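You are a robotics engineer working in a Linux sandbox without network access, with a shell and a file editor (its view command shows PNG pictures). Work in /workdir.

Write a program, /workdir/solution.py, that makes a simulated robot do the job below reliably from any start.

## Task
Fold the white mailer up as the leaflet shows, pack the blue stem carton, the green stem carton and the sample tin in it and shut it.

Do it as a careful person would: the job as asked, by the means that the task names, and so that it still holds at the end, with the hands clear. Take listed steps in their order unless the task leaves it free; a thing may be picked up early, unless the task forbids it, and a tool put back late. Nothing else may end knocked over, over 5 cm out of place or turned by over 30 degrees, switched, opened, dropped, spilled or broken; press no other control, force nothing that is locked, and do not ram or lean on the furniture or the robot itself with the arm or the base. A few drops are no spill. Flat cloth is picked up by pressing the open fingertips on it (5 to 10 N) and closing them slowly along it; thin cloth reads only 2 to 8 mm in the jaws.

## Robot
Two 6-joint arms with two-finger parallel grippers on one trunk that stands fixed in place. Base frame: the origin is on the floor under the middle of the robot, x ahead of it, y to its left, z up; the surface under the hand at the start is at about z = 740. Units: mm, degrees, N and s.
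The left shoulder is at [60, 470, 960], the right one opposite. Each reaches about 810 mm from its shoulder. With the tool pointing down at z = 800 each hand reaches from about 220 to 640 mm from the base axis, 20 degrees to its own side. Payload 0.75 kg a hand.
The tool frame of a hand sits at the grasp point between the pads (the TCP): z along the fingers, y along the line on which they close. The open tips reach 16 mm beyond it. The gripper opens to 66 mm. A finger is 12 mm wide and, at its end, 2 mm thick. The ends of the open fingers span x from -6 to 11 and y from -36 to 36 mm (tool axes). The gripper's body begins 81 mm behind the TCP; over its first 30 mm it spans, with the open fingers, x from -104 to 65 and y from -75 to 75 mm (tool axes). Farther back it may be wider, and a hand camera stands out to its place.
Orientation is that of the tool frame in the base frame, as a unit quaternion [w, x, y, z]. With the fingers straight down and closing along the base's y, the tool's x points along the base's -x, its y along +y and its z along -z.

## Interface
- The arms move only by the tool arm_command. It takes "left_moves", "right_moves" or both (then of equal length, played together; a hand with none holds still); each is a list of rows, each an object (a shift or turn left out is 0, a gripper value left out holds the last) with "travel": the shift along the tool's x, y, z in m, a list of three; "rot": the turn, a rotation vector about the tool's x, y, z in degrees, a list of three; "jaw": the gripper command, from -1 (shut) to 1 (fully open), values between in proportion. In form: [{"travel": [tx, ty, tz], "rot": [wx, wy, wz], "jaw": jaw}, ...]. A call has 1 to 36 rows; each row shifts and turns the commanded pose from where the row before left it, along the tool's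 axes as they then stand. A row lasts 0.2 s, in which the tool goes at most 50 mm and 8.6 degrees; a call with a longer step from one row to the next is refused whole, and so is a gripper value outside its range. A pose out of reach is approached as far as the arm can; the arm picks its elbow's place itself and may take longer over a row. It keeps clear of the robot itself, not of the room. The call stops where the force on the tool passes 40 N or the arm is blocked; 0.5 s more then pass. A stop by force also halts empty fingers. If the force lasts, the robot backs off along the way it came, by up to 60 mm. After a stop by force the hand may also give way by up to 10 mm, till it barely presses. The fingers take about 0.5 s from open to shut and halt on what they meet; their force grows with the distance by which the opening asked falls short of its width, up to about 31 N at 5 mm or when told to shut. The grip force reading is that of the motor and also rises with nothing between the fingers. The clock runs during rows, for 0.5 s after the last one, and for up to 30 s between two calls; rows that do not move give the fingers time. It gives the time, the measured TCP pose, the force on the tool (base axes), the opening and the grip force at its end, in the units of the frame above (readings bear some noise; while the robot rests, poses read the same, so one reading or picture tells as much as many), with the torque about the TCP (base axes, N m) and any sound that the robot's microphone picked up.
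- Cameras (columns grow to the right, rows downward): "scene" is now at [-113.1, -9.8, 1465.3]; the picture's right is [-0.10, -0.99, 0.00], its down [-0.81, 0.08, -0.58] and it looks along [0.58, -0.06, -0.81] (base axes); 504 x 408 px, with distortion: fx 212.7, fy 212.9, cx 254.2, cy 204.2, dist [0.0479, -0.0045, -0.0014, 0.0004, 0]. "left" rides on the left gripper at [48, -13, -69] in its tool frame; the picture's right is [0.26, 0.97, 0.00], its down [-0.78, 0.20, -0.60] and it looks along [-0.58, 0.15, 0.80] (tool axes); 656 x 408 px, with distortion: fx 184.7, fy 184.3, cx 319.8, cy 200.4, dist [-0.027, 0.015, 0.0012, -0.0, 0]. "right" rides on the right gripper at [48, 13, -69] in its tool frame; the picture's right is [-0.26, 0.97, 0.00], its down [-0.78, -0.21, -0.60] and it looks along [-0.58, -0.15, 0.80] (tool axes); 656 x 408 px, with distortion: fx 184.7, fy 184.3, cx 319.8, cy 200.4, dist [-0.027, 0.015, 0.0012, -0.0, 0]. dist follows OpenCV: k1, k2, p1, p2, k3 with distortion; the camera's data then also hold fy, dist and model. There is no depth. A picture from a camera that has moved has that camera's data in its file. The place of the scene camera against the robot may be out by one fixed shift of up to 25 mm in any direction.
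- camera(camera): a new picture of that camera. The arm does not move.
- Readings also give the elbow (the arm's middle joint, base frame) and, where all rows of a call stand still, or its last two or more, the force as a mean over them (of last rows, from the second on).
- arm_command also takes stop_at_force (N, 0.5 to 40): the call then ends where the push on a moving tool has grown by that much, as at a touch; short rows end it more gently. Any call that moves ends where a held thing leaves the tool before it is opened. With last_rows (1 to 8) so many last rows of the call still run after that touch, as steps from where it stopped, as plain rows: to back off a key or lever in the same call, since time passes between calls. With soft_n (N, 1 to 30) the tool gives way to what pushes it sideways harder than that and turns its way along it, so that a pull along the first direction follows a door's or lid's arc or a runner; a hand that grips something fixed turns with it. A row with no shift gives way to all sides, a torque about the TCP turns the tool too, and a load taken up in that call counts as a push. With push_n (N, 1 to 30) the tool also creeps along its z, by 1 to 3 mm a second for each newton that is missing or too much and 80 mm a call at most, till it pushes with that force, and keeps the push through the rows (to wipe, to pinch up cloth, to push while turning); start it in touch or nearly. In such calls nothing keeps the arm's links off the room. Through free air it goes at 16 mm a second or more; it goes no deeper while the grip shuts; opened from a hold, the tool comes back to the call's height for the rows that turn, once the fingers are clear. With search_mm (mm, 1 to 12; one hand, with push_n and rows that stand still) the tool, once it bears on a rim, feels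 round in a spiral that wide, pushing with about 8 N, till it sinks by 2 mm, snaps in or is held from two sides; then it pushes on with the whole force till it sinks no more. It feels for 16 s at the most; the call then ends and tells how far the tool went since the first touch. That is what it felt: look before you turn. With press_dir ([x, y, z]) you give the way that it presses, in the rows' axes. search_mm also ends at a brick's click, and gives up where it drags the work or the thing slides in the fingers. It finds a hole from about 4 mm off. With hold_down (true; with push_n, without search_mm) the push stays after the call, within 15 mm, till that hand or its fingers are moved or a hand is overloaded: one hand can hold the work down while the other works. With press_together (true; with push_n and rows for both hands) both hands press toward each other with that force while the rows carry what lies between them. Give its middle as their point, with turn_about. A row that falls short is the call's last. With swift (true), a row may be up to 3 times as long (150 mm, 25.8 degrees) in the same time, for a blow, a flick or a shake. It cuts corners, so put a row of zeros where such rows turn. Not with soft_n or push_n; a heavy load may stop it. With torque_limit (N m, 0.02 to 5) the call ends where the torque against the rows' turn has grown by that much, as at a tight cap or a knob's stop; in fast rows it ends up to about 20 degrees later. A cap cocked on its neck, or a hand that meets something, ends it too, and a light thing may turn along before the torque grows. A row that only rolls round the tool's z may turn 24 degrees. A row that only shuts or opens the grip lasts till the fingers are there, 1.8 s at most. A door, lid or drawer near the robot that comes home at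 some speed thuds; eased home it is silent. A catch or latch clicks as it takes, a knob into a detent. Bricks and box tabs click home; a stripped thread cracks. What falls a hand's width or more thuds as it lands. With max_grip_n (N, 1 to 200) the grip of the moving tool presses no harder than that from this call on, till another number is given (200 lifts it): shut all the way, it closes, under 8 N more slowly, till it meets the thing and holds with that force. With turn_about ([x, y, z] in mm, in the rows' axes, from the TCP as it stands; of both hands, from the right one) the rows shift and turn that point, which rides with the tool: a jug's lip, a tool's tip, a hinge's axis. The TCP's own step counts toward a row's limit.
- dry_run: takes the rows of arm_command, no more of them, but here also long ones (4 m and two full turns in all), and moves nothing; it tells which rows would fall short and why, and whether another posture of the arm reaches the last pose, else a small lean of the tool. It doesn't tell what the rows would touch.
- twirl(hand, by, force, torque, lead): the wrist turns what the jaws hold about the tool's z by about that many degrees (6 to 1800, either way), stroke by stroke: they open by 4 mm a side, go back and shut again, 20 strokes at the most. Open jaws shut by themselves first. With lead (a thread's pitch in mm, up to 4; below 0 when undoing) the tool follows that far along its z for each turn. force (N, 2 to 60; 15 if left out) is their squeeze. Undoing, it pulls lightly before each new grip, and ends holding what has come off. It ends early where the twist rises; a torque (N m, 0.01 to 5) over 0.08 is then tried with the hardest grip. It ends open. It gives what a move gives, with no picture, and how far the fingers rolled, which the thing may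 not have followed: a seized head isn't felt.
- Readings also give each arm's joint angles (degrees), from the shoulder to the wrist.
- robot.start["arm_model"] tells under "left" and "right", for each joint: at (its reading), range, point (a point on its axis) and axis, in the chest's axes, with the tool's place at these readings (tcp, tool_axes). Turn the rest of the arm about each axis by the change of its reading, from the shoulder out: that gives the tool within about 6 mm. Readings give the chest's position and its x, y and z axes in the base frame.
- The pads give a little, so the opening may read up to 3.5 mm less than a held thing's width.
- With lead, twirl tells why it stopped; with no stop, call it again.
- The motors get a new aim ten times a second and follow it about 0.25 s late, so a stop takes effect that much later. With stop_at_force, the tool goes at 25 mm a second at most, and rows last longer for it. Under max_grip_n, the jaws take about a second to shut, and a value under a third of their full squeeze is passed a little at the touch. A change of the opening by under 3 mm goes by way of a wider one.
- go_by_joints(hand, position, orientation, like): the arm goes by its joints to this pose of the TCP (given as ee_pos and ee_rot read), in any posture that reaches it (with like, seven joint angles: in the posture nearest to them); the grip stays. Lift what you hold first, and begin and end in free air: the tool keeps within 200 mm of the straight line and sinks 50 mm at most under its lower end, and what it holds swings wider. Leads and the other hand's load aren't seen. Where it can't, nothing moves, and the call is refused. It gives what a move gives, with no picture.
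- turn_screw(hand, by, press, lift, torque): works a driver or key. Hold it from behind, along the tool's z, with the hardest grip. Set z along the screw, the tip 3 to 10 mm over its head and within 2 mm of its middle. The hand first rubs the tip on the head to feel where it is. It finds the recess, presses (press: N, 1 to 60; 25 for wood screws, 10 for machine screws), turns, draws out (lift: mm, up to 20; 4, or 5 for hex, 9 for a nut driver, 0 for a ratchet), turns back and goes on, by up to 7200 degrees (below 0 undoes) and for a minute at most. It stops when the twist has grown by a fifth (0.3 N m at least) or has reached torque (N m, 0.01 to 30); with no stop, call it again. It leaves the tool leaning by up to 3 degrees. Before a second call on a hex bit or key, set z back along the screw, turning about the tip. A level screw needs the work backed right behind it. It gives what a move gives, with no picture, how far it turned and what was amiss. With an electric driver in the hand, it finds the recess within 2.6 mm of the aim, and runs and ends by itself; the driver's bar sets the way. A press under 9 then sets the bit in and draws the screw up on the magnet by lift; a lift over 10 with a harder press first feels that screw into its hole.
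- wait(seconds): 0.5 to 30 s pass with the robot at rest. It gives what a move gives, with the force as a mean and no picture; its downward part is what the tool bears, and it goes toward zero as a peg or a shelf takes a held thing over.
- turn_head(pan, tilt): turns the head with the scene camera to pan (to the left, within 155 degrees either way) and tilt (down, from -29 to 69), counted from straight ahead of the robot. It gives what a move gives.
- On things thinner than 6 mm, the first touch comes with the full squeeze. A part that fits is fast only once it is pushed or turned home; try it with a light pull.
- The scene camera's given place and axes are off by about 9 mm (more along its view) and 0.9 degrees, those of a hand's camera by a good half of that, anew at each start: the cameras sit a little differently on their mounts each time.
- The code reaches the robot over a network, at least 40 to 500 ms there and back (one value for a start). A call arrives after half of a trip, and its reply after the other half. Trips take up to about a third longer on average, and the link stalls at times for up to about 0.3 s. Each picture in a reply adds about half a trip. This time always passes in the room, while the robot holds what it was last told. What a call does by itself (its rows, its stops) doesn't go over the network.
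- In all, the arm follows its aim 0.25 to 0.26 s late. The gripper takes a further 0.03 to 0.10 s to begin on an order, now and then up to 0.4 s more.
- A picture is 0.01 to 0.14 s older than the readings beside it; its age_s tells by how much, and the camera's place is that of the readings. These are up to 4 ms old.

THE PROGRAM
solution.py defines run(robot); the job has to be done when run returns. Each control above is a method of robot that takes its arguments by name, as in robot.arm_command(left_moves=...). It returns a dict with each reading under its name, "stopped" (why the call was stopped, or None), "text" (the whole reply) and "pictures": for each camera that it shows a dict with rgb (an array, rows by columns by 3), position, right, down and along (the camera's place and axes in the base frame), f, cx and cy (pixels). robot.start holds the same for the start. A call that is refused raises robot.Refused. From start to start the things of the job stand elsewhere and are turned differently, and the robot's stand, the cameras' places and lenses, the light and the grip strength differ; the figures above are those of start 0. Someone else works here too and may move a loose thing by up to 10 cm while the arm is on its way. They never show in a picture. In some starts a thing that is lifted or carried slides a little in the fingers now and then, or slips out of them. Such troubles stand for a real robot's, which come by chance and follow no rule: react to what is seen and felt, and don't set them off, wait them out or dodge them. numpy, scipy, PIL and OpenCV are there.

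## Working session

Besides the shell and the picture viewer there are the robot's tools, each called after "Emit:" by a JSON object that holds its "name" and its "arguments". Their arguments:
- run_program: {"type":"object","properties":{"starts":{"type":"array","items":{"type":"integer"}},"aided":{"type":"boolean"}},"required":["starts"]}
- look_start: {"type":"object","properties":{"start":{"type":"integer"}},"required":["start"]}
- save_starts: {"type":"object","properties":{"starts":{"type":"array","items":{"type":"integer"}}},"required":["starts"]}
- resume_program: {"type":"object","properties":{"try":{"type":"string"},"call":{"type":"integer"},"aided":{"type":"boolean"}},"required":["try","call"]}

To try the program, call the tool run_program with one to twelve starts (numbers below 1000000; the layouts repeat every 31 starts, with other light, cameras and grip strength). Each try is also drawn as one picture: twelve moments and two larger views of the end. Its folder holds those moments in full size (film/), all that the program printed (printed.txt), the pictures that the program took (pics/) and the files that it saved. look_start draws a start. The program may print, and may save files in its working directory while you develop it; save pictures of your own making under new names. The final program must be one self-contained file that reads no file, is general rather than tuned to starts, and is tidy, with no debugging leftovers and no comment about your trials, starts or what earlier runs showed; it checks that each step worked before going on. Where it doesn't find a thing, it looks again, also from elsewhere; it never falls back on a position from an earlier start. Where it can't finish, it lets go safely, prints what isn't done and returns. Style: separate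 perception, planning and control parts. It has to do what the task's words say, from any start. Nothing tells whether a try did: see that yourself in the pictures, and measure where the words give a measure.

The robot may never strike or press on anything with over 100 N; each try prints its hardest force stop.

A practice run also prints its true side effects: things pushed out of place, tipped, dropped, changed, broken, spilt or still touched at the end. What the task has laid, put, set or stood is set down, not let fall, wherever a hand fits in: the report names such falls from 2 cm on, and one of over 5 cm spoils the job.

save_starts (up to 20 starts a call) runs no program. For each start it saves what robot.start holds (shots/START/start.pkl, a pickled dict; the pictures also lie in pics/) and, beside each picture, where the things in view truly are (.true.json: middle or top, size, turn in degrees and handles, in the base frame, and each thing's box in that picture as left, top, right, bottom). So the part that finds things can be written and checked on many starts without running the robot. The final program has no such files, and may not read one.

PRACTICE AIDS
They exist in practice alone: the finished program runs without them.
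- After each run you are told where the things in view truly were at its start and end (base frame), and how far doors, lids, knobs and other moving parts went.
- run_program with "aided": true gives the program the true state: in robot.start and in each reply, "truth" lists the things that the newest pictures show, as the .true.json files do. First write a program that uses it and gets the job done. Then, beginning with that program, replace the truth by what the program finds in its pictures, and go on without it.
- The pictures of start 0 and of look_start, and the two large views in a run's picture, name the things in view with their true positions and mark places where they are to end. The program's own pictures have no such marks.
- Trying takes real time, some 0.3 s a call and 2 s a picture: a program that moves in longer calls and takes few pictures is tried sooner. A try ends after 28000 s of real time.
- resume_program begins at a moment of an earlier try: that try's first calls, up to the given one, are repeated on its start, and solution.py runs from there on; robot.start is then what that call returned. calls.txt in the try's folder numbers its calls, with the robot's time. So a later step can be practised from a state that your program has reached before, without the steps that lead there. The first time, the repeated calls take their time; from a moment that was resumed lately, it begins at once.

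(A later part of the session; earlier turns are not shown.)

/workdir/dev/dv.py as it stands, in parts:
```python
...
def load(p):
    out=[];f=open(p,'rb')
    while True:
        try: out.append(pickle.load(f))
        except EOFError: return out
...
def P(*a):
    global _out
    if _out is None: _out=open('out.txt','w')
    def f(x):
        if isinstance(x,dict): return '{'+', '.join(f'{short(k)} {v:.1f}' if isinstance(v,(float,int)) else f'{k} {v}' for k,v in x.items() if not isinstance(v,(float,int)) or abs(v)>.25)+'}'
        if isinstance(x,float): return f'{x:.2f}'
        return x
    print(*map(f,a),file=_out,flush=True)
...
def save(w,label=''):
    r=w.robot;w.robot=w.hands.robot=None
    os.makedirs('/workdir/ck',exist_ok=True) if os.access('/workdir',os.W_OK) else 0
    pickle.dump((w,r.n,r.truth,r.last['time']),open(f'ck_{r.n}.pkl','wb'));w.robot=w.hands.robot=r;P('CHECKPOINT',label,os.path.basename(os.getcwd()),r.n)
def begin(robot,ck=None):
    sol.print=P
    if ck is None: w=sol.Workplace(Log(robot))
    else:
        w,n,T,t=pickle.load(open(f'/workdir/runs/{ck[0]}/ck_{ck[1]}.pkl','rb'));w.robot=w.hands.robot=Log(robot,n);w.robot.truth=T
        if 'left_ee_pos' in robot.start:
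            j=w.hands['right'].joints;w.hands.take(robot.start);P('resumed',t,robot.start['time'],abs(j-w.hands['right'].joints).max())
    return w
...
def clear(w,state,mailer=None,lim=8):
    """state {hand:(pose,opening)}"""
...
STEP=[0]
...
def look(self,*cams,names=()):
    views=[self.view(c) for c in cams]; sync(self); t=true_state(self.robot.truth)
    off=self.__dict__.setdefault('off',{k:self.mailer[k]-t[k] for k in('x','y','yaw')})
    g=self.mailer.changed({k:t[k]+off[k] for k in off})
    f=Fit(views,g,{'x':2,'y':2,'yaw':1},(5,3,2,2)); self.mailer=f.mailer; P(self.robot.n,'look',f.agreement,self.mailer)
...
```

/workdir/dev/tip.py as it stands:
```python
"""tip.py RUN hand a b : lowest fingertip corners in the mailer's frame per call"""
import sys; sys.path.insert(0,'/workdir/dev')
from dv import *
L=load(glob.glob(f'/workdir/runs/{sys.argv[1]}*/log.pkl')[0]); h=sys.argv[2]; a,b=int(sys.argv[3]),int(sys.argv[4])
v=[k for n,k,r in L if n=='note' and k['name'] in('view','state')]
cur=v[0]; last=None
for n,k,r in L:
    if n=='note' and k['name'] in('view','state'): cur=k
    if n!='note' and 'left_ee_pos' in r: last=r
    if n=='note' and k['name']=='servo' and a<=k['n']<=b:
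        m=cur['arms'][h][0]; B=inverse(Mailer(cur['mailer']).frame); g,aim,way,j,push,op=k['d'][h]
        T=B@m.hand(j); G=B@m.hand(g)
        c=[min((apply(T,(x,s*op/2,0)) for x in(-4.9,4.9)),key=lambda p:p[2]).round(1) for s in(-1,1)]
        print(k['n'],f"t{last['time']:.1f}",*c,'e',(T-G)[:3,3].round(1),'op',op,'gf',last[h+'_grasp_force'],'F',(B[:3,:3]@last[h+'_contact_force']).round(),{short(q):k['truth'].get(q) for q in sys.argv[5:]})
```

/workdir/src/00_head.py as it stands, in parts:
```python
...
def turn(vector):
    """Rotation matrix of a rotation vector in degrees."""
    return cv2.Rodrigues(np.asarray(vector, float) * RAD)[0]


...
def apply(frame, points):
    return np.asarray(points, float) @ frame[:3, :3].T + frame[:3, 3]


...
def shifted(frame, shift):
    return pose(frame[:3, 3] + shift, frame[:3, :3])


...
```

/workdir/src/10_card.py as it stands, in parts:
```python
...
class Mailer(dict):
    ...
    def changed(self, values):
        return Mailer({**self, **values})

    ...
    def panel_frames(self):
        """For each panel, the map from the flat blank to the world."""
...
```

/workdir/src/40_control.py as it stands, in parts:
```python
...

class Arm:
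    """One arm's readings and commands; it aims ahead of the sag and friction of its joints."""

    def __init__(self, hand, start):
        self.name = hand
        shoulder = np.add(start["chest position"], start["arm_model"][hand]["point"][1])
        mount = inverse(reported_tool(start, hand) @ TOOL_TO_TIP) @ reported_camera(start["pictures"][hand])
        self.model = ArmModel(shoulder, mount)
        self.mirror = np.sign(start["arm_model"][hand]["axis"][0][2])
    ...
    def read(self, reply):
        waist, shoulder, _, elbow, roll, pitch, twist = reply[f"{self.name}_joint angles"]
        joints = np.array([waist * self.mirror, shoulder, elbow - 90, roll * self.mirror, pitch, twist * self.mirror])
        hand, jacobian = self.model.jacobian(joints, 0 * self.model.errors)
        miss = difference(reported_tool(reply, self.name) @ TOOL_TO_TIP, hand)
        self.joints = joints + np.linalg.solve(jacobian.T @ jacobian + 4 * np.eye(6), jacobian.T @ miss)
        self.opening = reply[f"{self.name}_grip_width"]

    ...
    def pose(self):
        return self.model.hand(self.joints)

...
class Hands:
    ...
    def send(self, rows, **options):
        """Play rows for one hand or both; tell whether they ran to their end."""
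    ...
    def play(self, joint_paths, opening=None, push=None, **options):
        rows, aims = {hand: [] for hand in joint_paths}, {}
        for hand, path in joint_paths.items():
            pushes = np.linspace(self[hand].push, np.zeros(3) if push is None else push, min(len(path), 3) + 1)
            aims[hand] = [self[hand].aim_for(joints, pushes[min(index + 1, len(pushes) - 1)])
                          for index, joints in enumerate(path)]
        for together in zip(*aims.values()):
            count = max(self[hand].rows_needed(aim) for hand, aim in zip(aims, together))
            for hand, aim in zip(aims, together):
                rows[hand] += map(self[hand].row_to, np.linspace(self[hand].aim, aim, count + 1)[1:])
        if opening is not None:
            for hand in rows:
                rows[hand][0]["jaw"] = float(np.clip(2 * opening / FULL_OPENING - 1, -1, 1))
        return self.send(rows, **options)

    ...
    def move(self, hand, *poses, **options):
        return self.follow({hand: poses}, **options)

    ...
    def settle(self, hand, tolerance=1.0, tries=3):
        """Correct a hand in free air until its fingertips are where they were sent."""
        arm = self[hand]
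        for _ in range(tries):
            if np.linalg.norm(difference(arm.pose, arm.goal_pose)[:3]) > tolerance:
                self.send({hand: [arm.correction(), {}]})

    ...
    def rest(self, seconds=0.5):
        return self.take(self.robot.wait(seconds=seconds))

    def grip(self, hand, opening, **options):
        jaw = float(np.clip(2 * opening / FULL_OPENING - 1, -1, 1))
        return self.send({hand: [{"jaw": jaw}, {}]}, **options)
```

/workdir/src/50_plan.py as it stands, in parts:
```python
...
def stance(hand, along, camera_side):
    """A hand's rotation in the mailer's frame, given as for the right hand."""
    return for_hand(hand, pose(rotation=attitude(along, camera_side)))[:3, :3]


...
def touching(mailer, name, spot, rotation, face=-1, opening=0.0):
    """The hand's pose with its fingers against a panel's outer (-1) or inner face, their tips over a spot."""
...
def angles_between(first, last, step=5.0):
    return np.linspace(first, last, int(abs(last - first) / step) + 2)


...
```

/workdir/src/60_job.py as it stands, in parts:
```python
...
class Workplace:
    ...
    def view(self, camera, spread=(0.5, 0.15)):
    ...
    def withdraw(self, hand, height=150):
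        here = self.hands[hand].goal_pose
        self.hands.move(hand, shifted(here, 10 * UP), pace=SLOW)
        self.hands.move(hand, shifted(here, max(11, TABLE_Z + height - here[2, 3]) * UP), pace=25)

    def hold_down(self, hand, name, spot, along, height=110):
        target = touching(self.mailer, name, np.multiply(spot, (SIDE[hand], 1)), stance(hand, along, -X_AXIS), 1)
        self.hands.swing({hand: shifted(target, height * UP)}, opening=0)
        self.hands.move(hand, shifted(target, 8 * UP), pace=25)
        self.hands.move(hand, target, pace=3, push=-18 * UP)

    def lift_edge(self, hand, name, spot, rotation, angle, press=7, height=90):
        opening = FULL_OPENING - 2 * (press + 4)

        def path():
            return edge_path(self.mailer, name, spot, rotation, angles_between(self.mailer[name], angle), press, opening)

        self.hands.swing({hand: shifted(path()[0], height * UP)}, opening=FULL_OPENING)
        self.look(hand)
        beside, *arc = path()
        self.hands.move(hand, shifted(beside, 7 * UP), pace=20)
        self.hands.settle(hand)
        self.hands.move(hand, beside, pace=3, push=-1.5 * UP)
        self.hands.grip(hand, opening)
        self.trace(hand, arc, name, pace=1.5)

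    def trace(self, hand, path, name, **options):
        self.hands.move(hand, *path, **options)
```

```bash
cd /workdir && ./o
```

```text
== /workdir/runs/029_start14
resumed 190.90 191.00 0.06
CHECKPOINT  029_start14 93
97 look 1.00 {x 391.7, y -10.0, z 741.5, yaw -91.0, Rtop 0.3}
VAR 0.16 12 r.f--front -1; r.rail-platform 12; l.rail-r.rail 6
STOP 100 stopped in row 1 (left hand): the force on the tool passed its limit at 40 N (the readings are 
down [-3.2 -0.9] 0.00 0.20 | in [ 1.3 -0.9] 0.10 1.30 | 8 [19.6 17.9] 1.20 0.10 | 12 [20.4 22.9] 1.20 0.10 | 16 [20.5 24.9] 1.20 0.10 | up [  4.3 105.2] 1.20 0.00 |
110 look 1.00 {x 397.9, y -9.3, z 741.5, yaw -91.2, front 1.2, Rtop 0.3}
VAR 0.16 12 r.f--front -2; r.f+-front 2; l.rail-r.rail 5
down [4.8 8.4] 1.20 0.00 | in [19.5 11. ] 1.20 0.10 | 8 [19.6 17.2] 1.20 0.00 | 12 [21.  22.5] 1.20 0.10 | 16 [21.1 24.9] 1.20 0.00 | up [  2.1 103.7] 1.20 0.10 |
123 look 1.00 {x 397.9, y -9.3, z 741.5, yaw -91.1, front 1.2, Rtop 0.3}
VAR 0.16 16 r.f--front -2; r.f+-front 1; l.rail-r.rail 5
down [2.4 4. ] 1.20 0.00 | in [20.5  5.9] 1.20 0.10 | 8 [20.7 14.3] 1.20 0.00 | 12 [22.6 19.3] 1.20 0.10 | 16 [24.5 22.9] 1.20 0.00 | up [  3.6 105.3] 1.20 0.00 |
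136 look 1.00 {x 398.0, y -9.5, z 741.5, yaw -91.2, front 1.2, Rtop 0.3}
VAR 0.16 16 r.f--front -2; r.f+-front 1; l.rail-r.rail 5
down [2.1 4.9] 1.20 0.00 | in [20.2  7.6] 1.20 0.00 | 8 [21.3 16.2] 1.20 0.20 | 12 [22.5 20.1] 1.20 0.00 | 16 [24.  23.8] 1.20 0.00 | up [  3.1 104.9] 1.20 0.10 |
149 look 1.00 {x 397.9, y -9.2, z 741.5, yaw -91.1, front 1.2, Rtop 0.3}
VAR 0.16 20 r.f--front -2; r.f+-front -0; l.rail-r.rail 4
down [1.4 2.9] 1.20 0.00 | in [24.2  7. ] 1.20 0.10 | 8 [23.9 12.6] 1.20 0.00 | 12 [25.7 18.1] 1.20 0.00 | 16 [27.9 23.7] 1.20 0.00 | up [  2.9 104.8] 1.20 0.10 |
CHECKPOINT  029_start14 158
15:30:34
```

```bash
cd /workdir && python3 - <<'E'
s=open('src/50_plan.py').read()
s+='''

def fingertip_at(point, rotation, opening, toward):
    """The hand's pose that puts the inner edge of the fingertip lying toward a direction at a point."""
    return pose(point - rotation[:, 1] * np.sign(rotation[:, 1] @ toward) * opening / 2, rotation)
'''
open('src/50_plan.py','w').write(s)
s=open('src/60_job.py').read()
s=s.replace("press=7, height=90","press=10, height=80").replace("        self.hands.settle(hand)\n        self.hands.move(hand, beside, pace=3","        self.hands.move(hand, beside, pace=3").replace("self.trace(hand, arc, name, pace=1.5)","self.trace(hand, arc, name, pace=2)\n        self.hands.grip(hand, FULL_OPENING)")
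open('src/60_job.py','w').write(s)
E
cat > solution.py <<'E'
import sys; sys.path.insert(0,'/workdir/dev')
from dv import *
def run(robot):
    w=begin(robot,('024_start14',89)); H=w.hands
    for wall,s in (('front',-1),('back',1)):
        ear=f'right {wall} ear'
        w.hold_down('left','floor',(10,-s*30),(-.75,0,-1))
        STEP[0]=0
        w.lift_edge('right',ear,(135.1,s*85),stance('right',(-.25,0,-1),(0,-1,0)),45)
        w.withdraw('right',70); w.look('right'); save(w)
        M=w.mailer; B=M.frame; op=40
        R=stance('right',(-1,0,-1),(0,-1,0))
        def at(p,a=0): return fingertip_at(p,B[:3,:3]@turn((s*a/3,0,0))@R,op,-UP)
        y=s*98
        H.move('right',at(apply(B,(145,y,40))),at(apply(B,(142,y,3))),opening=op); H.settle('right')
        STEP[0]=1
        w.trace('right',[at(apply(B,(x,y,3))) for x in (120,100,91)],ear,pace=4)
        def arc(A): return [at(apply(M.changed({wall:a,ear:45}).panel_frames()[ear],(90,y,-1.5)),a) for a in A]
        P(clear(w,{'right':(arc([95])[0],op)},M.changed({wall:95,ear:45})))
        STEP[0]=3
        w.trace('right',arc(angles_between(0,95)),ear,pace=3)
        H.rest(4); w.view('right')
        STEP[0]=0
        w.trace('right',arc(angles_between(95,45)),ear,pace=6)
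        g=H['right'].goal_pose; H.move('right',shifted(g,-70*g[:3,2])); w.look('right','scene')
        w.withdraw('left',110)
        save(w)
E
```

```text
(no output)
```

Emit:
{"name": "resume_program", "arguments": {"try": "024_start14", "call": 89, "aided": true}}

```text
start 14: the program ran to its end; ended at 306 s after 73 calls; force stops 1, the hardest at 40 N; side effects: none; picture: runs/030_start14/film.png
truly, at the start (base frame, mm): white mailer middle [390.0, -103.0, 741.0], turned -97.0 degrees; blue stem carton middle [433.0, 169.0, 749.0], turned 9.0 degrees; white mailer inside top [394.0, -104.0, 743.0], turned -97.0 degrees; green stem carton middle [411.0, -459.0, 749.0], turned -29.0 degrees; sample tin middle [474.0, -349.0, 748.0], turned -98.0 degrees; white mailer right inner wall middle [365.0, -291.0, 741.0], turned to 0.0 degrees (shut 90.0, open 0.0); white mailer right wall top middle [370.0, -257.0, 741.0], turned to 0.0 degrees (shut 90.0, open 0.0); white mailer right outer wall middle [374.0, -222.0, 741.0], turned to -0.0 degrees (shut 90.0, open 0.0); white mailer right front ear middle [292.0, -200.0, 741.0], turned to -0.0 degrees (shut 90.0, open 0.0); white mailer right back ear middle [459.0, -222.0, 741.0], turned to 0.0 degrees (shut 90.0, open 0.0); white mailer left front ear middle [321.0, 16.0, 741.0], turned to -0.0 degrees (shut 90.0, open 0.0); white mailer right lid wing middle [545.0, -225.0, 741.0], turned to 0.0 degrees (shut 90.0, open 0.0); white mailer left outer wall middle [405.0, 16.0, 741.0], turned to -0.0 degrees (shut 90.0, open 0.0); white mailer left wall top middle [410.0, 50.0, 741.0], turned to 0.0 degrees (shut 90.0, open 0.0); white mailer front wall middle [305.0, -92.0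, 741.0], turned to 0.0 degrees (shut 90.0, open 0.0); white mailer back wall middle [475.0, -114.0, 741.0], turned to -0.0 degrees (shut 90.0, open 0.0)
truly, at the end (base frame, mm): white mailer middle [393.0, -8.0, 741.0], turned -91.0 degrees; blue stem carton middle [558.0, 166.0, 749.0], turned 0.0 degrees; white mailer inside top [397.0, -8.0, 743.0], turned -91.0 degrees; green stem carton middle [411.0, -459.0, 749.0], turned -29.0 degrees; sample tin middle [474.0, -349.0, 748.0], turned -98.0 degrees; white mailer right back ear middle [474.0, -119.0, 742.0], turned to 0.1 degrees (shut 90.0, open 0.0); white mailer right outer wall middle [390.0, -128.0, 742.0], turned to 0.2 degrees (shut 90.0, open 0.0); white mailer right wall top middle [389.0, -163.0, 742.0], turned to 0.2 degrees (shut 90.0, open 0.0); white mailer right inner wall middle [388.0, -197.0, 742.0], turned to -0.0 degrees (shut 90.0, open 0.0); white mailer right lid wing middle [560.0, -112.0, 742.0], turned to 0.1 degrees (shut 90.0, open 0.0); white mailer front wall middle [307.0, -6.0, 742.0], turned to 0.3 degrees (shut 90.0, open 0.0); white mailer back wall middle [478.0, -10.0, 741.0], turned to -0.0 degrees (shut 90.0, open 0.0); white mailer right front ear middle [306.0, -107.0, 759.0], turned to 47.2 degrees (shut 90.0, open 0.0); white mailer left outer wall middle [395.0, 112.0, 742.0], turned to 0.1 degrees (shut 90.0, open 0.0); white mailer left front ear middle [311.0, 103.0, 742.0], turned to 0.2 degrees (shut 90.0, open 0.0); white mailer lid middle [562.0, -12.0, 742.0], turned to 0.0 degrees (shut 90.0, open 0.0)
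truly, parts that move: white mailer right inner wall turns from 90 (shut) to 0 (open) degrees: 0 at the start, 0 to 0 on the way, -0 at the end; white mailer right wall top turns from 90 (shut) to 0 (open) degrees: 0 at the start, 0 to 0.3 on the way, 0.2 at the end; white mailer right outer wall turns from 90 (shut) to 0 (open) degrees: -0 at the start, -0 to 0.2 on the way, 0.2 at the end; white mailer right front ear turns from 90 (shut) to 0 (open) degrees: -0 at the start, -0 to 85.3 on the way, 47.2 at the end; white mailer right back ear turns from 90 (shut) to 0 (open) degrees: 0 at the start, 0 to 0.1 on the way, 0.1 at the end; white mailer left front ear turns from 90 (shut) to 0 (open) degrees: -0 at the start, -0 to 0.2 on the way, 0.2 at the end; white mailer right lid wing turns from 90 (shut) to 0 (open) degrees: 0 at the start, 0 to 0.1 on the way, 0.1 at the end; white mailer left outer wall turns from 90 (shut) to 0 (open) degrees: -0 at the start, -0 to 0.1 on the way, 0.1 at the end
```

```bash
cd /workdir && ./o
```

```text
== /workdir/runs/030_start14
resumed 190.90 191.00 0.06
96 look 0.99 {x 391.9, y -9.9, z 741.5, yaw -91.0, Rtop 0.3}
100 Rfe/front 33 -0 e[8,0,-1] @ 393.00 -12.00 -93.00 0
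104 look 1.00 {x 393.3, y -8.5, z 741.5, yaw -92.1, Rfe 10.7}
CHECKPOINT  030_start14 104
  !! 105 right joint step [ 2.  2.  5. 17.  5. 18.] pitch 25
110 Rfe/front 16 -0 e[1,0,-1] | 29 0 e[2,1,-2] | 37 0 e[2,0,-2] @ 393.00 -12.00 -93.00 0
r.f--Rfe -2
117 Rfe/front 39 5 e[3,-2,-3] | 47 10 e[3,-4,-5] | 80 4 e[1,-1,-2] | 84 2 e[1,-1,-1] | 85 2 e[0,-1,-1] | 85 2 e[1,0,-1] | 47 0 e[1,-1,-1] @ 393.00 -12.00 -93.00 0
120 Rfe/front 47 0 e[0,0,0] @ 393.00 -12.00 -93.00 0
123 look 0.96 {x 393.1, y -8.8, z 741.5, yaw -92.1, front 0.3, Rfe 47.4}
CHECKPOINT  030_start14 125
132 look 0.97 {x 391.6, y -7.9, z 741.5, yaw -92.1, front 0.3, Rfe 47.3}
STOP 135 stopped in row 1 (left hand): the force on the tool passed its limit at 40 N (the readings are 
136 Rbe/back 0 -0 e[-5,4,15] @ 393.00 -8.00 -91.00 0
140 look 0.99 {x 392.6, y -4.4, z 741.5, yaw -90.9, front 0.3, Rfe 47.2}
CHECKPOINT  030_start14 140
147 Rbe/back 0 -0 e[-1,1,2] | 0 -0 e[-1,1,3] | 0 -0 e[-2,2,3] @ 393.00 -8.00 -91.00 0
r.f--Rbe -2; r.r--Rwing 7; r.mount-Rwing 5
154 Rbe/back 0 -0 e[-3,4,14] | 0 -0 e[-3,3,14] | 0 -0 e[-4,4,14] | 0 -0 e[-3,3,14] | 0 -0 e[-3,3,13] | 0 -0 e[-2,4,13] | 0 -0 e[-3,3,14] @ 393.00 -8.00 -91.00 0
157 Rbe/back 0 -0 e[-3,2,10] @ 393.00 -8.00 -91.00 0
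160 look 0.95 {x 392.4, y -4.4, z 741.5, yaw -90.8, front 0.3, Rfe 47.2}
CHECKPOINT  030_start14 162
15:36:23
```

```bash
cd /workdir && python3 dev/tip.py 030 left 128 137 x y| cut -d']' -f1,3- ; python3 dev/tip.py 030 right 133 137 | cut -c1-150; python3 dev/tip.py 029 left 93 101 | cut -d']' -f1,3-; python3 - <<'E'
import sys; sys.path.insert(0,'/workdir/dev')
from dv import *
for n,k,r in load('/workdir/runs/030_start14/log.pkl'):
    if n=='arm_command' and k['n']==135: print(r['text'], [q for q in r])
E
```

```text
128 t253.2 [-13.6 -31.8   9.9] e [ 0.  -1.6  0.4] op 0.0 gf 19.9 F [-10.  -9.   5.] {'x': 392.0, 'y': -11.0}
129 t254.4 [-15.1 -31.4   1.6] e [-1.5 -1.2  0.1] op 0.0 gf 19.4 F [-5. -3. 22.] {'x': 392.0, 'y': -11.0}
130 t257.3 [-15.1 -31.3   1.6] e [-1.4 -1.2  0.1] op 0.0 gf 19.7 F [-5. -3. 21.] {'x': 392.0, 'y': -11.0}
131 t258.5 [-15.  -31.3   1.6] e [-1.4 -1.2  0.1] op 0.0 gf 19.6 F [-6. -4. 20.] {'x': 392.0, 'y': -11.0}
133 t260.1 [-15.3 -31.2   1.6] e [-1.3 -1.2  0.1] op 0.0 gf 19.4 F [-6. -3. 21.] {'x': 392.0, 'y': -11.0}
134 t261.3 [-15.3 -31.    1.5] e [-1.4 -1.   0. ] op 0.0 gf 19.3 F [-4. -4. 20.] {'x': 392.0, 'y': -11.0}
135 t262.3 [-15.5 -30.2   2.3] e [-1.6 -0.3  0.7] op 0.0 gf 0.1 F [-3. -2.  2.] {'x': 392.0, 'y': -10.0}
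136 t266.9 [-15.1 -30.    2.5] e [-1.1 -0.   1. ] op 0.0 gf 0.1 F [1. 1. 0.] {'x': 393.0, 'y': -8.0}
137 t268.1 [-15.2 -30.    2.5] e [-1.2 -0.   1. ] op 0.0 gf 0.1 F [1. 1. 1.] {'x': 393.0, 'y': -8.0}
133 t260.1 [138.7  76.9   1.8] [75.  76.9 17.5] e [ 1.  -1.6 -0.4] op 65.6 gf 0.0 F [-2.  3.  5.] {}
134 t261.3 [138.9  86.6  -0.9] [74.8 86.6 14.9] e [ 1.  -1.7  3.9] op 66.0 gf 0.7 F [ 12. -14.  12.] {}
135 t262.3 [131.3  88.6  -0.8] [94.5 88.7  7.7] e [7.  0.3 0.4] op 37.8 gf 0.1 F [ 3. -2. -1.] {}
136 t266.9 [108.7  82.9  41.9] [72.2 82.7 51.6] e [-4.6  4.3 14.9] op 37.8 gf 0.2 F [ 1. -1. -8.] {}
137 t268.1 [121.9  82.9  39.1] [58.2 82.6 56.3] e [-5.   4.2 15.9] op 66.0 gf 0.0 F [-0.  1. -7.] {}
93 t196.8 [15.7 24.7  1.3] e [-0.4 -0.  -0.4] op 0.0 gf 19.5 F [ 3.  6. 23.] {}
94 t197.6 [15.7 24.8  1.2] e [-0.4 -0.  -0.5] op 0.0 gf 19.7 F [ 9. 14. 22.] {}
95 t199.4 [15.5 24.7  1.2] e [-0.5 -0.1 -0.4] op 0.0 gf 20.1 F [ 9. 13. 22.] {}
96 t200.5 [15.6 24.6  1.2] e [-0.5 -0.2 -0.4] op 0.0 gf 20.0 F [ 8. 14. 21.] {}
98 t202.5 [15.5 24.4  1.3] e [-0.6 -0.3 -0.4] op 0.0 gf 19.6 F [ 7. 12. 22.] {}
99 t203.5 [15.5 24.4  1.3] e [-0.6 -0.3 -0.4] op 0.0 gf 20.2 F [ 7. 11. 20.] {}
100 t204.5 [15.2 23.5  2.6] e [-0.8 -1.2  0.9] op 0.0 gf 0.0 F [-5. -6.  2.] {}
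101 t206.9 [15.  24.5  2.9] e [-1.1 -0.3  1.3] op 0.0 gf 0.1 F [-4. -5. -0.] {}
time: 262.3
left_ee_pos: [371.5, 17.9, 760.9]
left_ee_rot: [0.219, 0.673, -0.667, 0.231]
left_contact_force: [-2.3, 3.1, 2.0]
left_mean force: [-3.25, 5.37, 20.92]
left_torque: [0.04, -0.17, 0.04]
left_grip_width: 0.0
left_grasp_force: 0.1
left_joint angles: [47.2, 42.8, 0.0, 94.2, 62.1, 26.7, 84.6]
left_elbow: [228.0, 289.0, 1140.0]
right_ee_pos: [475.9, -135.7, 760.6]
right_ee_rot: [-0.002, 0.005, 0.994, 0.112]
right_contact_force: [-2.4, -2.8, -0.7]
right_mean force: [-14.5, -12.73, 13.11]
right_torque: [0.15, -0.18, -0.09]
right_grip_width: 37.8
right_grasp_force: 0.1
right_joint angles: [34.8, 46.6, 0.0, 77.4, 14.1, 49.6, 26.7]
right_elbow: [273.1, -321.9, 1123.1]
right joints allow a turn about the tool's z of: [150.0, -200.0]
chest position: [0.2, -0.1, 960.0]
chest axes: [[1.0, 0.0, 0.0], [0.0, 1.0, 0.0], [0.0, 0.0, 1.0]]
head pan, tilt: [-10.0, 52.0]
stops so far: 1, the hardest at 40 N
stopped in row 1 (left hand): the force on the tool passed its limit at 40 N (the readings are from after the stop); the commanded pose is now the measured one ['stopped', 'text', 'time', 'left_ee_pos', 'left_ee_rot', 'left_contact_force', 'left_mean force', 'left_torque', 'left_grip_width', 'left_grasp_force', 'left_joint angles', 'left_elbow', 'right_ee_pos', 'right_ee_rot', 'right_contact_force', 'right_mean force', 'right_torque', 'right_grip_width', 'right_grasp_force', 'right_joint angles', 'right_elbow', "right joints allow a turn about the tool's z of", 'chest position', 'chest axes', 'head pan, tilt', 'stops so far', 'stopped in row 1 (left hand)', 'truth', 'pictures']
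```

```bash
cd /workdir && python3 - <<'E'
s=open('src/40_control.py').read()
s+='''
    def close_gently(self, hand, opening):
        openings = np.linspace(self[hand].opening, opening, max(2, int(abs(self[hand].opening - opening) / 3.5) + 1))
        return self.send({hand: [{"jaw": jaw_command(value), "travel": [0, 0, 1e-6]} for value in openings[1:]]})
'''
s=s.replace('''        jaw = float(np.clip(2 * opening / FULL_OPENING - 1, -1, 1))
        return self.send({hand: [{"jaw": jaw}, {}]}, **options)''','''        return self.send({hand: [{"jaw": jaw_command(opening)}, {}]}, **options)''')
s=s.replace('''rows[hand][0]["jaw"] = float(np.clip(2 * opening / FULL_OPENING - 1, -1, 1))''','''rows[hand][0]["jaw"] = jaw_command(opening)''')
s=s.replace('''class Arm:''','''def jaw_command(opening):
    return float(np.clip(2 * opening / FULL_OPENING - 1, -1, 1))


class Arm:''')
open('src/40_control.py','w').write(s)
s=open('src/60_job.py').read()
s=s.replace("self.hands.grip(hand, opening)\n","self.hands.close_gently(hand, opening)\n")
open('src/60_job.py','w').write(s)
E
cat > solution.py <<'E'
import sys; sys.path.insert(0,'/workdir/dev')
from dv import *
def run(robot):
    w=begin(robot,('024_start14',89)); H=w.hands
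    for wall,s in (('front',-1),('back',1)):
        ear=f'right {wall} ear'
        w.hold_down('left','floor',(20,-s*30),(-.75,0,-1))
        STEP[0]=0
        w.lift_edge('right',ear,(135.1,s*85),stance('right',(-.25,0,-1),(0,-1,0)),45)
        w.withdraw('right',70); w.look('right'); save(w)
        M=w.mailer; B=M.frame; op=66
        H.move('left',H['left'].goal_pose,push=-18*UP+4*B[:3,0])
        R=stance('right',(-1.45,0,-1),(0,-1,0))
        def at(p,a=0): return fingertip_at(p,B[:3,:3]@turn((s*a/3,0,0))@R,op,-UP)
        y=s*98
        H.move('right',at(apply(B,(145,y,40))),at(apply(B,(142,y,3.5))),opening=op); H.settle('right')
        P(clear(w,{'right':(H['right'].goal_pose,op)}))
        STEP[0]=1
        w.trace('right',[at(apply(B,(x,y,z))) for x,z in ((120,3.5),(100,3.5),(89,4),(86,7),(80,8),(74,8),(68,8))],ear,pace=4)
        w.view('right'); save(w)
        def arc(A): return [touching(M.changed({wall:a}),wall,(68,y),turn((s*(a-25)/3,0,0))@R) for a in A]
        def arc2(A): return [fingertip_at(T[:3,3],T[:3,:3],op,-UP) for T in arc(A)]
        def arc2(A): return [fingertip_at(apply(M.changed({wall:a}).panel_frames()[wall],(68,y,-13)),B[:3,:3]@turn((s*(a-25)/2,0,0))@R,op,-UP) for a in A]
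        P(clear(w,{'right':(arc2([95])[0],op)},M.changed({wall:95,ear:30})))
        STEP[0]=3
        w.trace('right',arc2(angles_between(28,98)),ear,pace=3)
        H.rest(4); w.view('right')
        STEP[0]=0
        w.trace('right',arc2(angles_between(98,45)),ear,pace=6)
        g=H['right'].goal_pose; H.move('right',shifted(g,-90*g[:3,2])); w.look('right','scene')
        w.withdraw('left',110)
        save(w)
E
```

```text
(no output)
```

Emit:
{"name": "resume_program", "arguments": {"try": "024_start14", "call": 89, "aided": true}}

```text
start 14: the program ran to its end; ended at 313 s after 80 calls; force stops 0; side effects: none; picture: runs/031_start14/film.png
truly, at the start (base frame, mm): white mailer middle [390.0, -103.0, 741.0], turned -97.0 degrees; blue stem carton middle [433.0, 169.0, 749.0], turned 9.0 degrees; white mailer inside top [394.0, -104.0, 743.0], turned -97.0 degrees; green stem carton middle [411.0, -459.0, 749.0], turned -29.0 degrees; sample tin middle [474.0, -349.0, 748.0], turned -98.0 degrees; white mailer right inner wall middle [365.0, -291.0, 741.0], turned to 0.0 degrees (shut 90.0, open 0.0); white mailer right wall top middle [370.0, -257.0, 741.0], turned to 0.0 degrees (shut 90.0, open 0.0); white mailer right outer wall middle [374.0, -222.0, 741.0], turned to -0.0 degrees (shut 90.0, open 0.0); white mailer right front ear middle [292.0, -200.0, 741.0], turned to -0.0 degrees (shut 90.0, open 0.0); white mailer right back ear middle [459.0, -222.0, 741.0], turned to 0.0 degrees (shut 90.0, open 0.0); white mailer left front ear middle [321.0, 16.0, 741.0], turned to -0.0 degrees (shut 90.0, open 0.0); white mailer right lid wing middle [545.0, -225.0, 741.0], turned to 0.0 degrees (shut 90.0, open 0.0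); white mailer left outer wall middle [405.0, 16.0, 741.0], turned to -0.0 degrees (shut 90.0, open 0.0); white mailer left wall top middle [410.0, 50.0, 741.0], turned to 0.0 degrees (shut 90.0, open 0.0); white mailer front wall middle [305.0, -92.0, 741.0], turned to 0.0 degrees (shut 90.0, open 0.0); white mailer back wall middle [475.0, -114.0, 741.0], turned to -0.0 degrees (shut 90.0, open 0.0)
truly, at the end (base frame, mm): white mailer middle [401.0, -3.0, 742.0], turned -80.0 degrees; blue stem carton middle [555.0, 176.0, 749.0], turned 7.0 degrees; white mailer inside top [405.0, -2.0, 743.0], turned -80.0 degrees; green stem carton middle [411.0, -459.0, 749.0], turned -29.0 degrees; sample tin middle [474.0, -349.0, 748.0], turned -98.0 degrees; white mailer right back ear middle [502.0, -92.0, 754.0], turned to 32.0 degrees (shut 90.0, open 0.0); white mailer right wall top middle [428.0, -155.0, 742.0], turned to 0.1 degrees (shut 90.0, open 0.0); white mailer front wall middle [322.0, -17.0, 760.0], turned to 35.6 degrees (shut 90.0, open 0.0); white mailer right inner wall middle [434.0, -189.0, 742.0], turned to -0.0 degrees (shut 90.0, open 0.0); white mailer right outer wall middle [422.0, -121.0, 742.0], turned to 0.1 degrees (shut 90.0, open 0.0); white mailer left front ear middle [304.0, 90.0, 759.0], turned to 0.0 degrees (shut 90.0, open 0.0); white mailer left outer wall middle [380.0, 115.0, 742.0], turned to 0.4 degrees (shut 90.0, open 0.0); white mailer right front ear middle [347.0, -122.0, 765.0], turned to 18.3 degrees (shut 90.0, open 0.0); white mailer back wall middle [485.0, 12.0, 742.0], turned to -0.0 degrees (shut 90.0, open 0.0); white mailer left wall top middle [373.0, 150.0, 742.0], turned to 0.1 degrees (shut 90.0, open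 0.0); white mailer right lid wing middle [585.0, -72.0, 742.0], turned to 0.3 degrees (shut 90.0, open 0.0)
truly, parts that move: white mailer right inner wall turns from 90 (shut) to 0 (open) degrees: 0 at the start, 0 to 0 on the way, -0 at the end; white mailer right wall top turns from 90 (shut) to 0 (open) degrees: 0 at the start, 0 to 0.3 on the way, 0.1 at the end; white mailer right outer wall turns from 90 (shut) to 0 (open) degrees: -0 at the start, -0 to 0.7 on the way, 0.1 at the end; white mailer right front ear turns from 90 (shut) to 0 (open) degrees: -0 at the start, -0 to 37.3 on the way, 18.3 at the end; white mailer right back ear turns from 90 (shut) to 0 (open) degrees: 0 at the start, 0 to 78.6 on the way, 32 at the end; white mailer left front ear turns from 90 (shut) to 0 (open) degrees: -0 at the start, -0 to -0 on the way, 0 at the end; white mailer right lid wing turns from 90 (shut) to 0 (open) degrees: 0 at the start, 0 to 0.3 on the way, 0.3 at the end; white mailer left outer wall turns from 90 (shut) to 0 (open) degrees: -0 at the start, -0 to 1.2 on the way, 0.4 at the end
```

```bash
cd /workdir && ./o
```

```text
== /workdir/runs/031_start14
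resumed 190.90 191.00 0.06
96 look 0.99 {x 392.3, y -10.3, z 741.5, yaw -91.1, Rtop 0.3}
100 Rfe/front 32 0 e[9,-1,-2] @ 393.00 -12.00 -93.00 0
104 look 0.99 {x 393.3, y -8.9, z 741.5, yaw -92.1, Rfe 10.2}
CHECKPOINT  031_start14 104
  !! 106 right joint step [ 2.  2.  4. 14.  6. 15.] pitch 26

115 Rfe/front 12 0 e[2,-1,-2] | 22 0 e[2,0,-3] | 28 1 e[3,1,-3] | 29 3 e[4,0,-5] | 34 5 e[6,0,-6] | 31 6 e[7,1,-8] | 32 9 e[10,1,-8] @ 393.00 -12.00 -94.00 0
CHECKPOINT  031_start14 116
r.f--front -1; r.f--Rfe -2; r.r--Rfe 0
122 Rfe/front 32 12 e[7,-2,-11] | 32 14 e[6,-7,-12] | 33 18 e[6,-12,-14] | 35 29 e[6,-15,-14] | 37 53 e[4,-13,-12] | 37 64 e[5,-11,-11] @ 399.00 -10.00 -94.00 4
125 Rfe/front 35 39 e[3,0,-1] @ 399.00 -10.00 -94.00 0
128 look 0.90 {x 398.1, y -6.6, z 741.5, yaw -93.1, front 36.0, Louter 0.8, Rfe 18.3, Router 0.4}
CHECKPOINT  031_start14 130
137 look 0.99 {x 394.1, y -7.7, z 741.5, yaw -93.1, front 35.8, Rfe 18.3}
141 Rbe/back 4 -0 e[1,0,2] @ 396.00 -10.00 -92.00 0
145 look 0.98 {x 395.8, y -6.4, z 741.5, yaw -91.9, front 35.8, Rfe 18.3, Rbe 3.9}
CHECKPOINT  031_start14 145

154 Rbe/back 1 -0 e[12,7,-3] | 1 0 e[22,18,-3] | 3 0 e[27,23,-2] | 13 -0 e[26,26,4] | 11 -0 e[30,28,1] | 9 -0 e[33,31,0] | 10 -0 e[36,34,0] @ 402.00 -3.00 -80.00 0
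CHECKPOINT  031_start14 155
r.f--back -1; r.f--Rbe -2; r.r--Rbe -3; r.r--Rwing 7; r.r+-lid 8; r.rail-Rwing 1; r.mount-Rwing -8
161 Rbe/back 61 0 e[13,27,28] | 71 0 e[3,1,-1] | 79 0 e[3,0,0] | 42 -0 e[1,-1,1] | 42 -0 e[1,-1,0] | 42 -0 e[0,-1,0] @ 402.00 -3.00 -80.00 0
164 Rbe/back 33 -0 e[0,-1,0] @ 402.00 -3.00 -80.00 0
167 look 0.92 {x 402.1, z 741.5, yaw -79.3, front 35.6, Louter 0.6, Rfe 18.3, Rbe 32.0, Rwing 0.3, Router 0.3}
CHECKPOINT  031_start14 169
15:40:46
```

```bash
cd /workdir && python3 dev/tip.py 031 right 97 126 front "right front ear" tilt| sed 's/\] \[[^]]*\] e/] e/; s/  */ /g' | cut -c1-150;  python3 dev/tip.py 031 right 138 150 "right back ear"| sed 's/\] \[[^]]*\] e/] e/; s/  */ /g' | cut -c1-150; ls runs/031_start14/pics/*png
```

```text
97 t203.9 [138.7 -88.9 3.9] e [-0.5 -0.2 1.9] op 66.0 gf 0.1 F [-2. 1. 5.] {'front': 0.0, 'Rfe': 0.0, 'tilt': 0}
98 t205.1 [139.6 -89.6 -0.9] e [ 0.4 -0.8 4.2] op 66.0 gf 0.3 F [ 4. -5. 14.] {'front': 0.0, 'Rfe': 0.0, 'tilt': 0}
99 t207.3 [133.8 -79.2 -0.9] e [7.4 0. 0.6] op 39.6 gf 3.7 F [12. -4. 16.] {'front': -0.0, 'Rfe': -0.0, 'tilt': 0}
100 t211.9 [124.4 -80.3 25.4] e [ 8.5 -0.9 -2.2] op 39.8 gf 5.2 F [14. -6. -3.] {'front': 0.0, 'Rfe': 32.2, 'tilt': 0}
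101 t213.1 [129.9 -79.8 26.4] e [ 1.4 -0.5 2.2] op 66.0 gf 0.2 F [ 1. -0. -5.] {'front': 0.0, 'Rfe': 10.2, 'tilt': 0}
102 t214.3 [127.7 -78.6 35.1] e [-0.8 0.7 1.1] op 66.0 gf 0.1 F [-1. 1. -8.] {'front': 0.0, 'Rfe': 10.2, 'tilt': 0}
103 t215.3 [127.8 -79. 60.7] e [-0.7 0.3 0.2] op 66.0 gf 0.0 F [ 1. 0. -9.] {'front': 0.0, 'Rfe': 10.2, 'tilt': 0}
105 t216.3 [127.1 -79.8 61.2] e [-0.8 0.4 0.7] op 66.0 gf 0.0 F [ 1. 1. -8.] {'front': 0.0, 'Rfe': 10.2, 'tilt': 0}
106 t219.7 [ 138. -103. 6.] e [-0.7 1.2 2.5] op 66.0 gf 0.0 F [ 5. -4. 8.] {'front': 0.0, 'Rfe': 10.2, 'tilt': 0}
107 t220.7 [ 137.9 -103.6 5.2] e [-0.8 0.7 1.7] op 66.0 gf 0.1 F [ 4. -5. 7.] {'front': 0.0, 'Rfe': 10.2, 'tilt': 0}
108 t221.7 [138.2 -94.4 3.1] e [-0.6 0.2 -0.5] op 66.0 gf 0.2 F [ 3. -2. 6.] {'front': 0.0, 'Rfe': 10.2, 'tilt': 0}
109 t223.6 [118.6 -95.2 1.5] e [ 1.8 -0.8 -2. ] op 66.0 gf 0.2 F [ 7. -5. 6.] {'front': 0.0, 'Rfe': 12.0, 'tilt': 0}
110 t225.4 [ 99.2 -94.3 0.9] e [ 2.3 -0.2 -2.7] op 66.0 gf 0.3 F [ 7. -4. 6.] {'front': 0.0, 'Rfe': 22.1, 'tilt': 0}
111 t226.6 [ 88.9 -93.4 1. ] e [ 3. 0.5 -3.1] op 66.0 gf 0.5 F [ 8. -4. 5.] {'front': 0.7, 'Rfe': 27.6, 'tilt': 0}
112 t227.6 [ 87.2 -93.7 2.3] e [ 4.1 0.2 -4.9] op 66.0 gf 0.1 F [ 5. 1. -11.] {'front': 2.6, 'Rfe': 29.3, 'tilt': 0}
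113 t228.8 [ 83.8 -93.7 2.6] e [ 6.5 0.3 -5.7] op 66.0 gf 0.4 F [11. -4. 3.] {'front': 4.6, 'Rfe': 33.5, 'tilt': 0}
114 t229.8 [ 78.6 -93.7 0.5] e [ 7.3 0.4 -7.8] op 66.0 gf 0.1 F [17. -6. 8.] {'front': 6.4, 'Rfe': 30.8, 'tilt': 0}
115 t230.8 [ 74.9 -93.2 0.4] e [ 9.6 0.8 -7.9] op 66.0 gf 0.2 F [23. -8. 13.] {'front': 8.8, 'Rfe': 31.5, 'tilt': 0}
117 t232.6 [ 75.4 -94.4 5.5] e [ 6.8 -2.1 -10.7] op 66.0 gf 0.3 F [ 6. -3. -12.] {'front': 11.5, 'Rfe': 32.1, 'tilt': 2}
118 t234.4 [ 75.3 -93.7 13.9] e [ 6.4 -6.5 -11.9] op 66.0 gf 0.3 F [ 12. -12. 2.] {'front': 13.8, 'Rfe': 32.5, 'tilt': 4}
119 t236.3 [ 75.4 -92.3 19.3] e [ 6.4 -12.4 -14.4] op 66.0 gf 0.0 F [ 16. -17. 4.] {'front': 18.3, 'Rfe': 32.6, 'tilt': 5}
120 t238.3 [ 75. -85.5 25.9] e [ 5.6 -14.7 -13.7] op 66.0 gf 0.1 F [ 13. -18. 5.] {'front': 28.8, 'Rfe': 34.6, 'tilt': 6}
121 t240.1 [ 73.4 -73.1 30.5] e [ 4.3 -12.6 -12.4] op 66.0 gf 0.5 F [ 14. -19. 5.] {'front': 53.1, 'Rfe': 37.0, 'tilt': 4}
122 t241.1 [ 73.7 -68. 32.2] e [ 4.6 -11.1 -11.2] op 66.0 gf 0.5 F [ 12. -18. 3.] {'front': 64.2, 'Rfe': 37.3, 'tilt': 4}
123 t245.7 [ 73.8 -66.5 32.3] e [ 4.8 -9.6 -11. ] op 66.0 gf 0.1 F [ 9. -11. 3.] {'front': 66.9, 'Rfe': 37.1, 'tilt': 3}
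125 t248.8 [ 70.7 -89.1 19.7] e [ 2.5 0.3 -1.5] op 66.0 gf 0.4 F [ -4. 8. -10.] {'front': 38.8, 'Rfe': 35.1, 'tilt': 0}
126 t251.1 [141.9 -81.2 70. ] e [-0.3 -0.7 -1.5] op 66.0 gf 0.0 F [-7. 7. -9.] {'front': 36.0, 'Rfe': 18.3, 'tilt': 0}
138 t265.4 [141.7 85.5 0.3] e [ 1.8 -0.7 -1.8] op 66.0 gf 0.0 F [0. 2. 4.] {'Rbe': 0.0}
139 t266.6 [141.1 75.8 -1. ] e [ 1.2 -0.6 3.9] op 65.8 gf 0.0 F [ 7. -7. 13.] {'Rbe': 0.0}
140 t268.8 [134.2 87.4 -1.2] e [7.1 1.3 0.2] op 39.2 gf 3.4 F [ 5. 2. 15.] {'Rbe': -0.0}
141 t273.0 [116.4 85.8 29.9] e [ 0.8 -0.1 2.4] op 38.0 gf 0.1 F [ 1. -0. -7.] {'Rbe': 3.9}
142 t274.2 [129.2 76.9 29. ] e [-0. 0.8 5. ] op 66.0 gf 0.1 F [-7. 10. -6.] {'Rbe': 3.9}
143 t275.4 [128.9 77.3 38.3] e [-0.3 1.2 4.4] op 66.0 gf 0.1 F [-4. 6. -7.] {'Rbe': 3.9}
144 t276.4 [129.7 75.8 63.2] e [ 0.5 -0.4 2.8] op 66.0 gf 0.1 F [ 1. 0. -7.] {'Rbe': 3.9}
146 t277.4 [128.4 79.8 63.7] e [ 0.5 -0.3 3.3] op 66.0 gf 0.1 F [ 0. 1. -8.] {'Rbe': 3.9}
147 t280.8 [139.3 98.2 3.3] e [ 0.5 0.4 -0.3] op 66.0 gf 0.0 F [ 4. -10. 6.] {'Rbe': 3.9}
148 t282.6 [128.5 104. 0.5] e [11.5 7.1 -3.2] op 66.0 gf 0.2 F [ 14. -11. 6.] {'Rbe': 0.8}
149 t284.4 [119. 114.7 1.1] e [21.9 18.2 -2.7] op 66.0 gf 0.2 F [19. -5. 6.] {'Rbe': 1.4}
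150 t285.6 [112.8 119.8 2.1] e [26.9 23.5 -2.1] op 66.0 gf 0.0 F [20. -3. 6.] {'Rbe': 2.7}
runs/031_start14/pics/113_right.png
runs/031_start14/pics/121_right.png
runs/031_start14/pics/130_right.png
runs/031_start14/pics/143_right.png
runs/031_start14/pics/152_right.png
runs/031_start14/pics/156_right.png
runs/031_start14/pics/157_scene.png
runs/031_start14/pics/166_right.png
runs/031_start14/pics/175_right.png
runs/031_start14/pics/186_right.png
runs/031_start14/pics/195_right.png
runs/031_start14/pics/198_right.png
runs/031_start14/pics/199_scene.png
```

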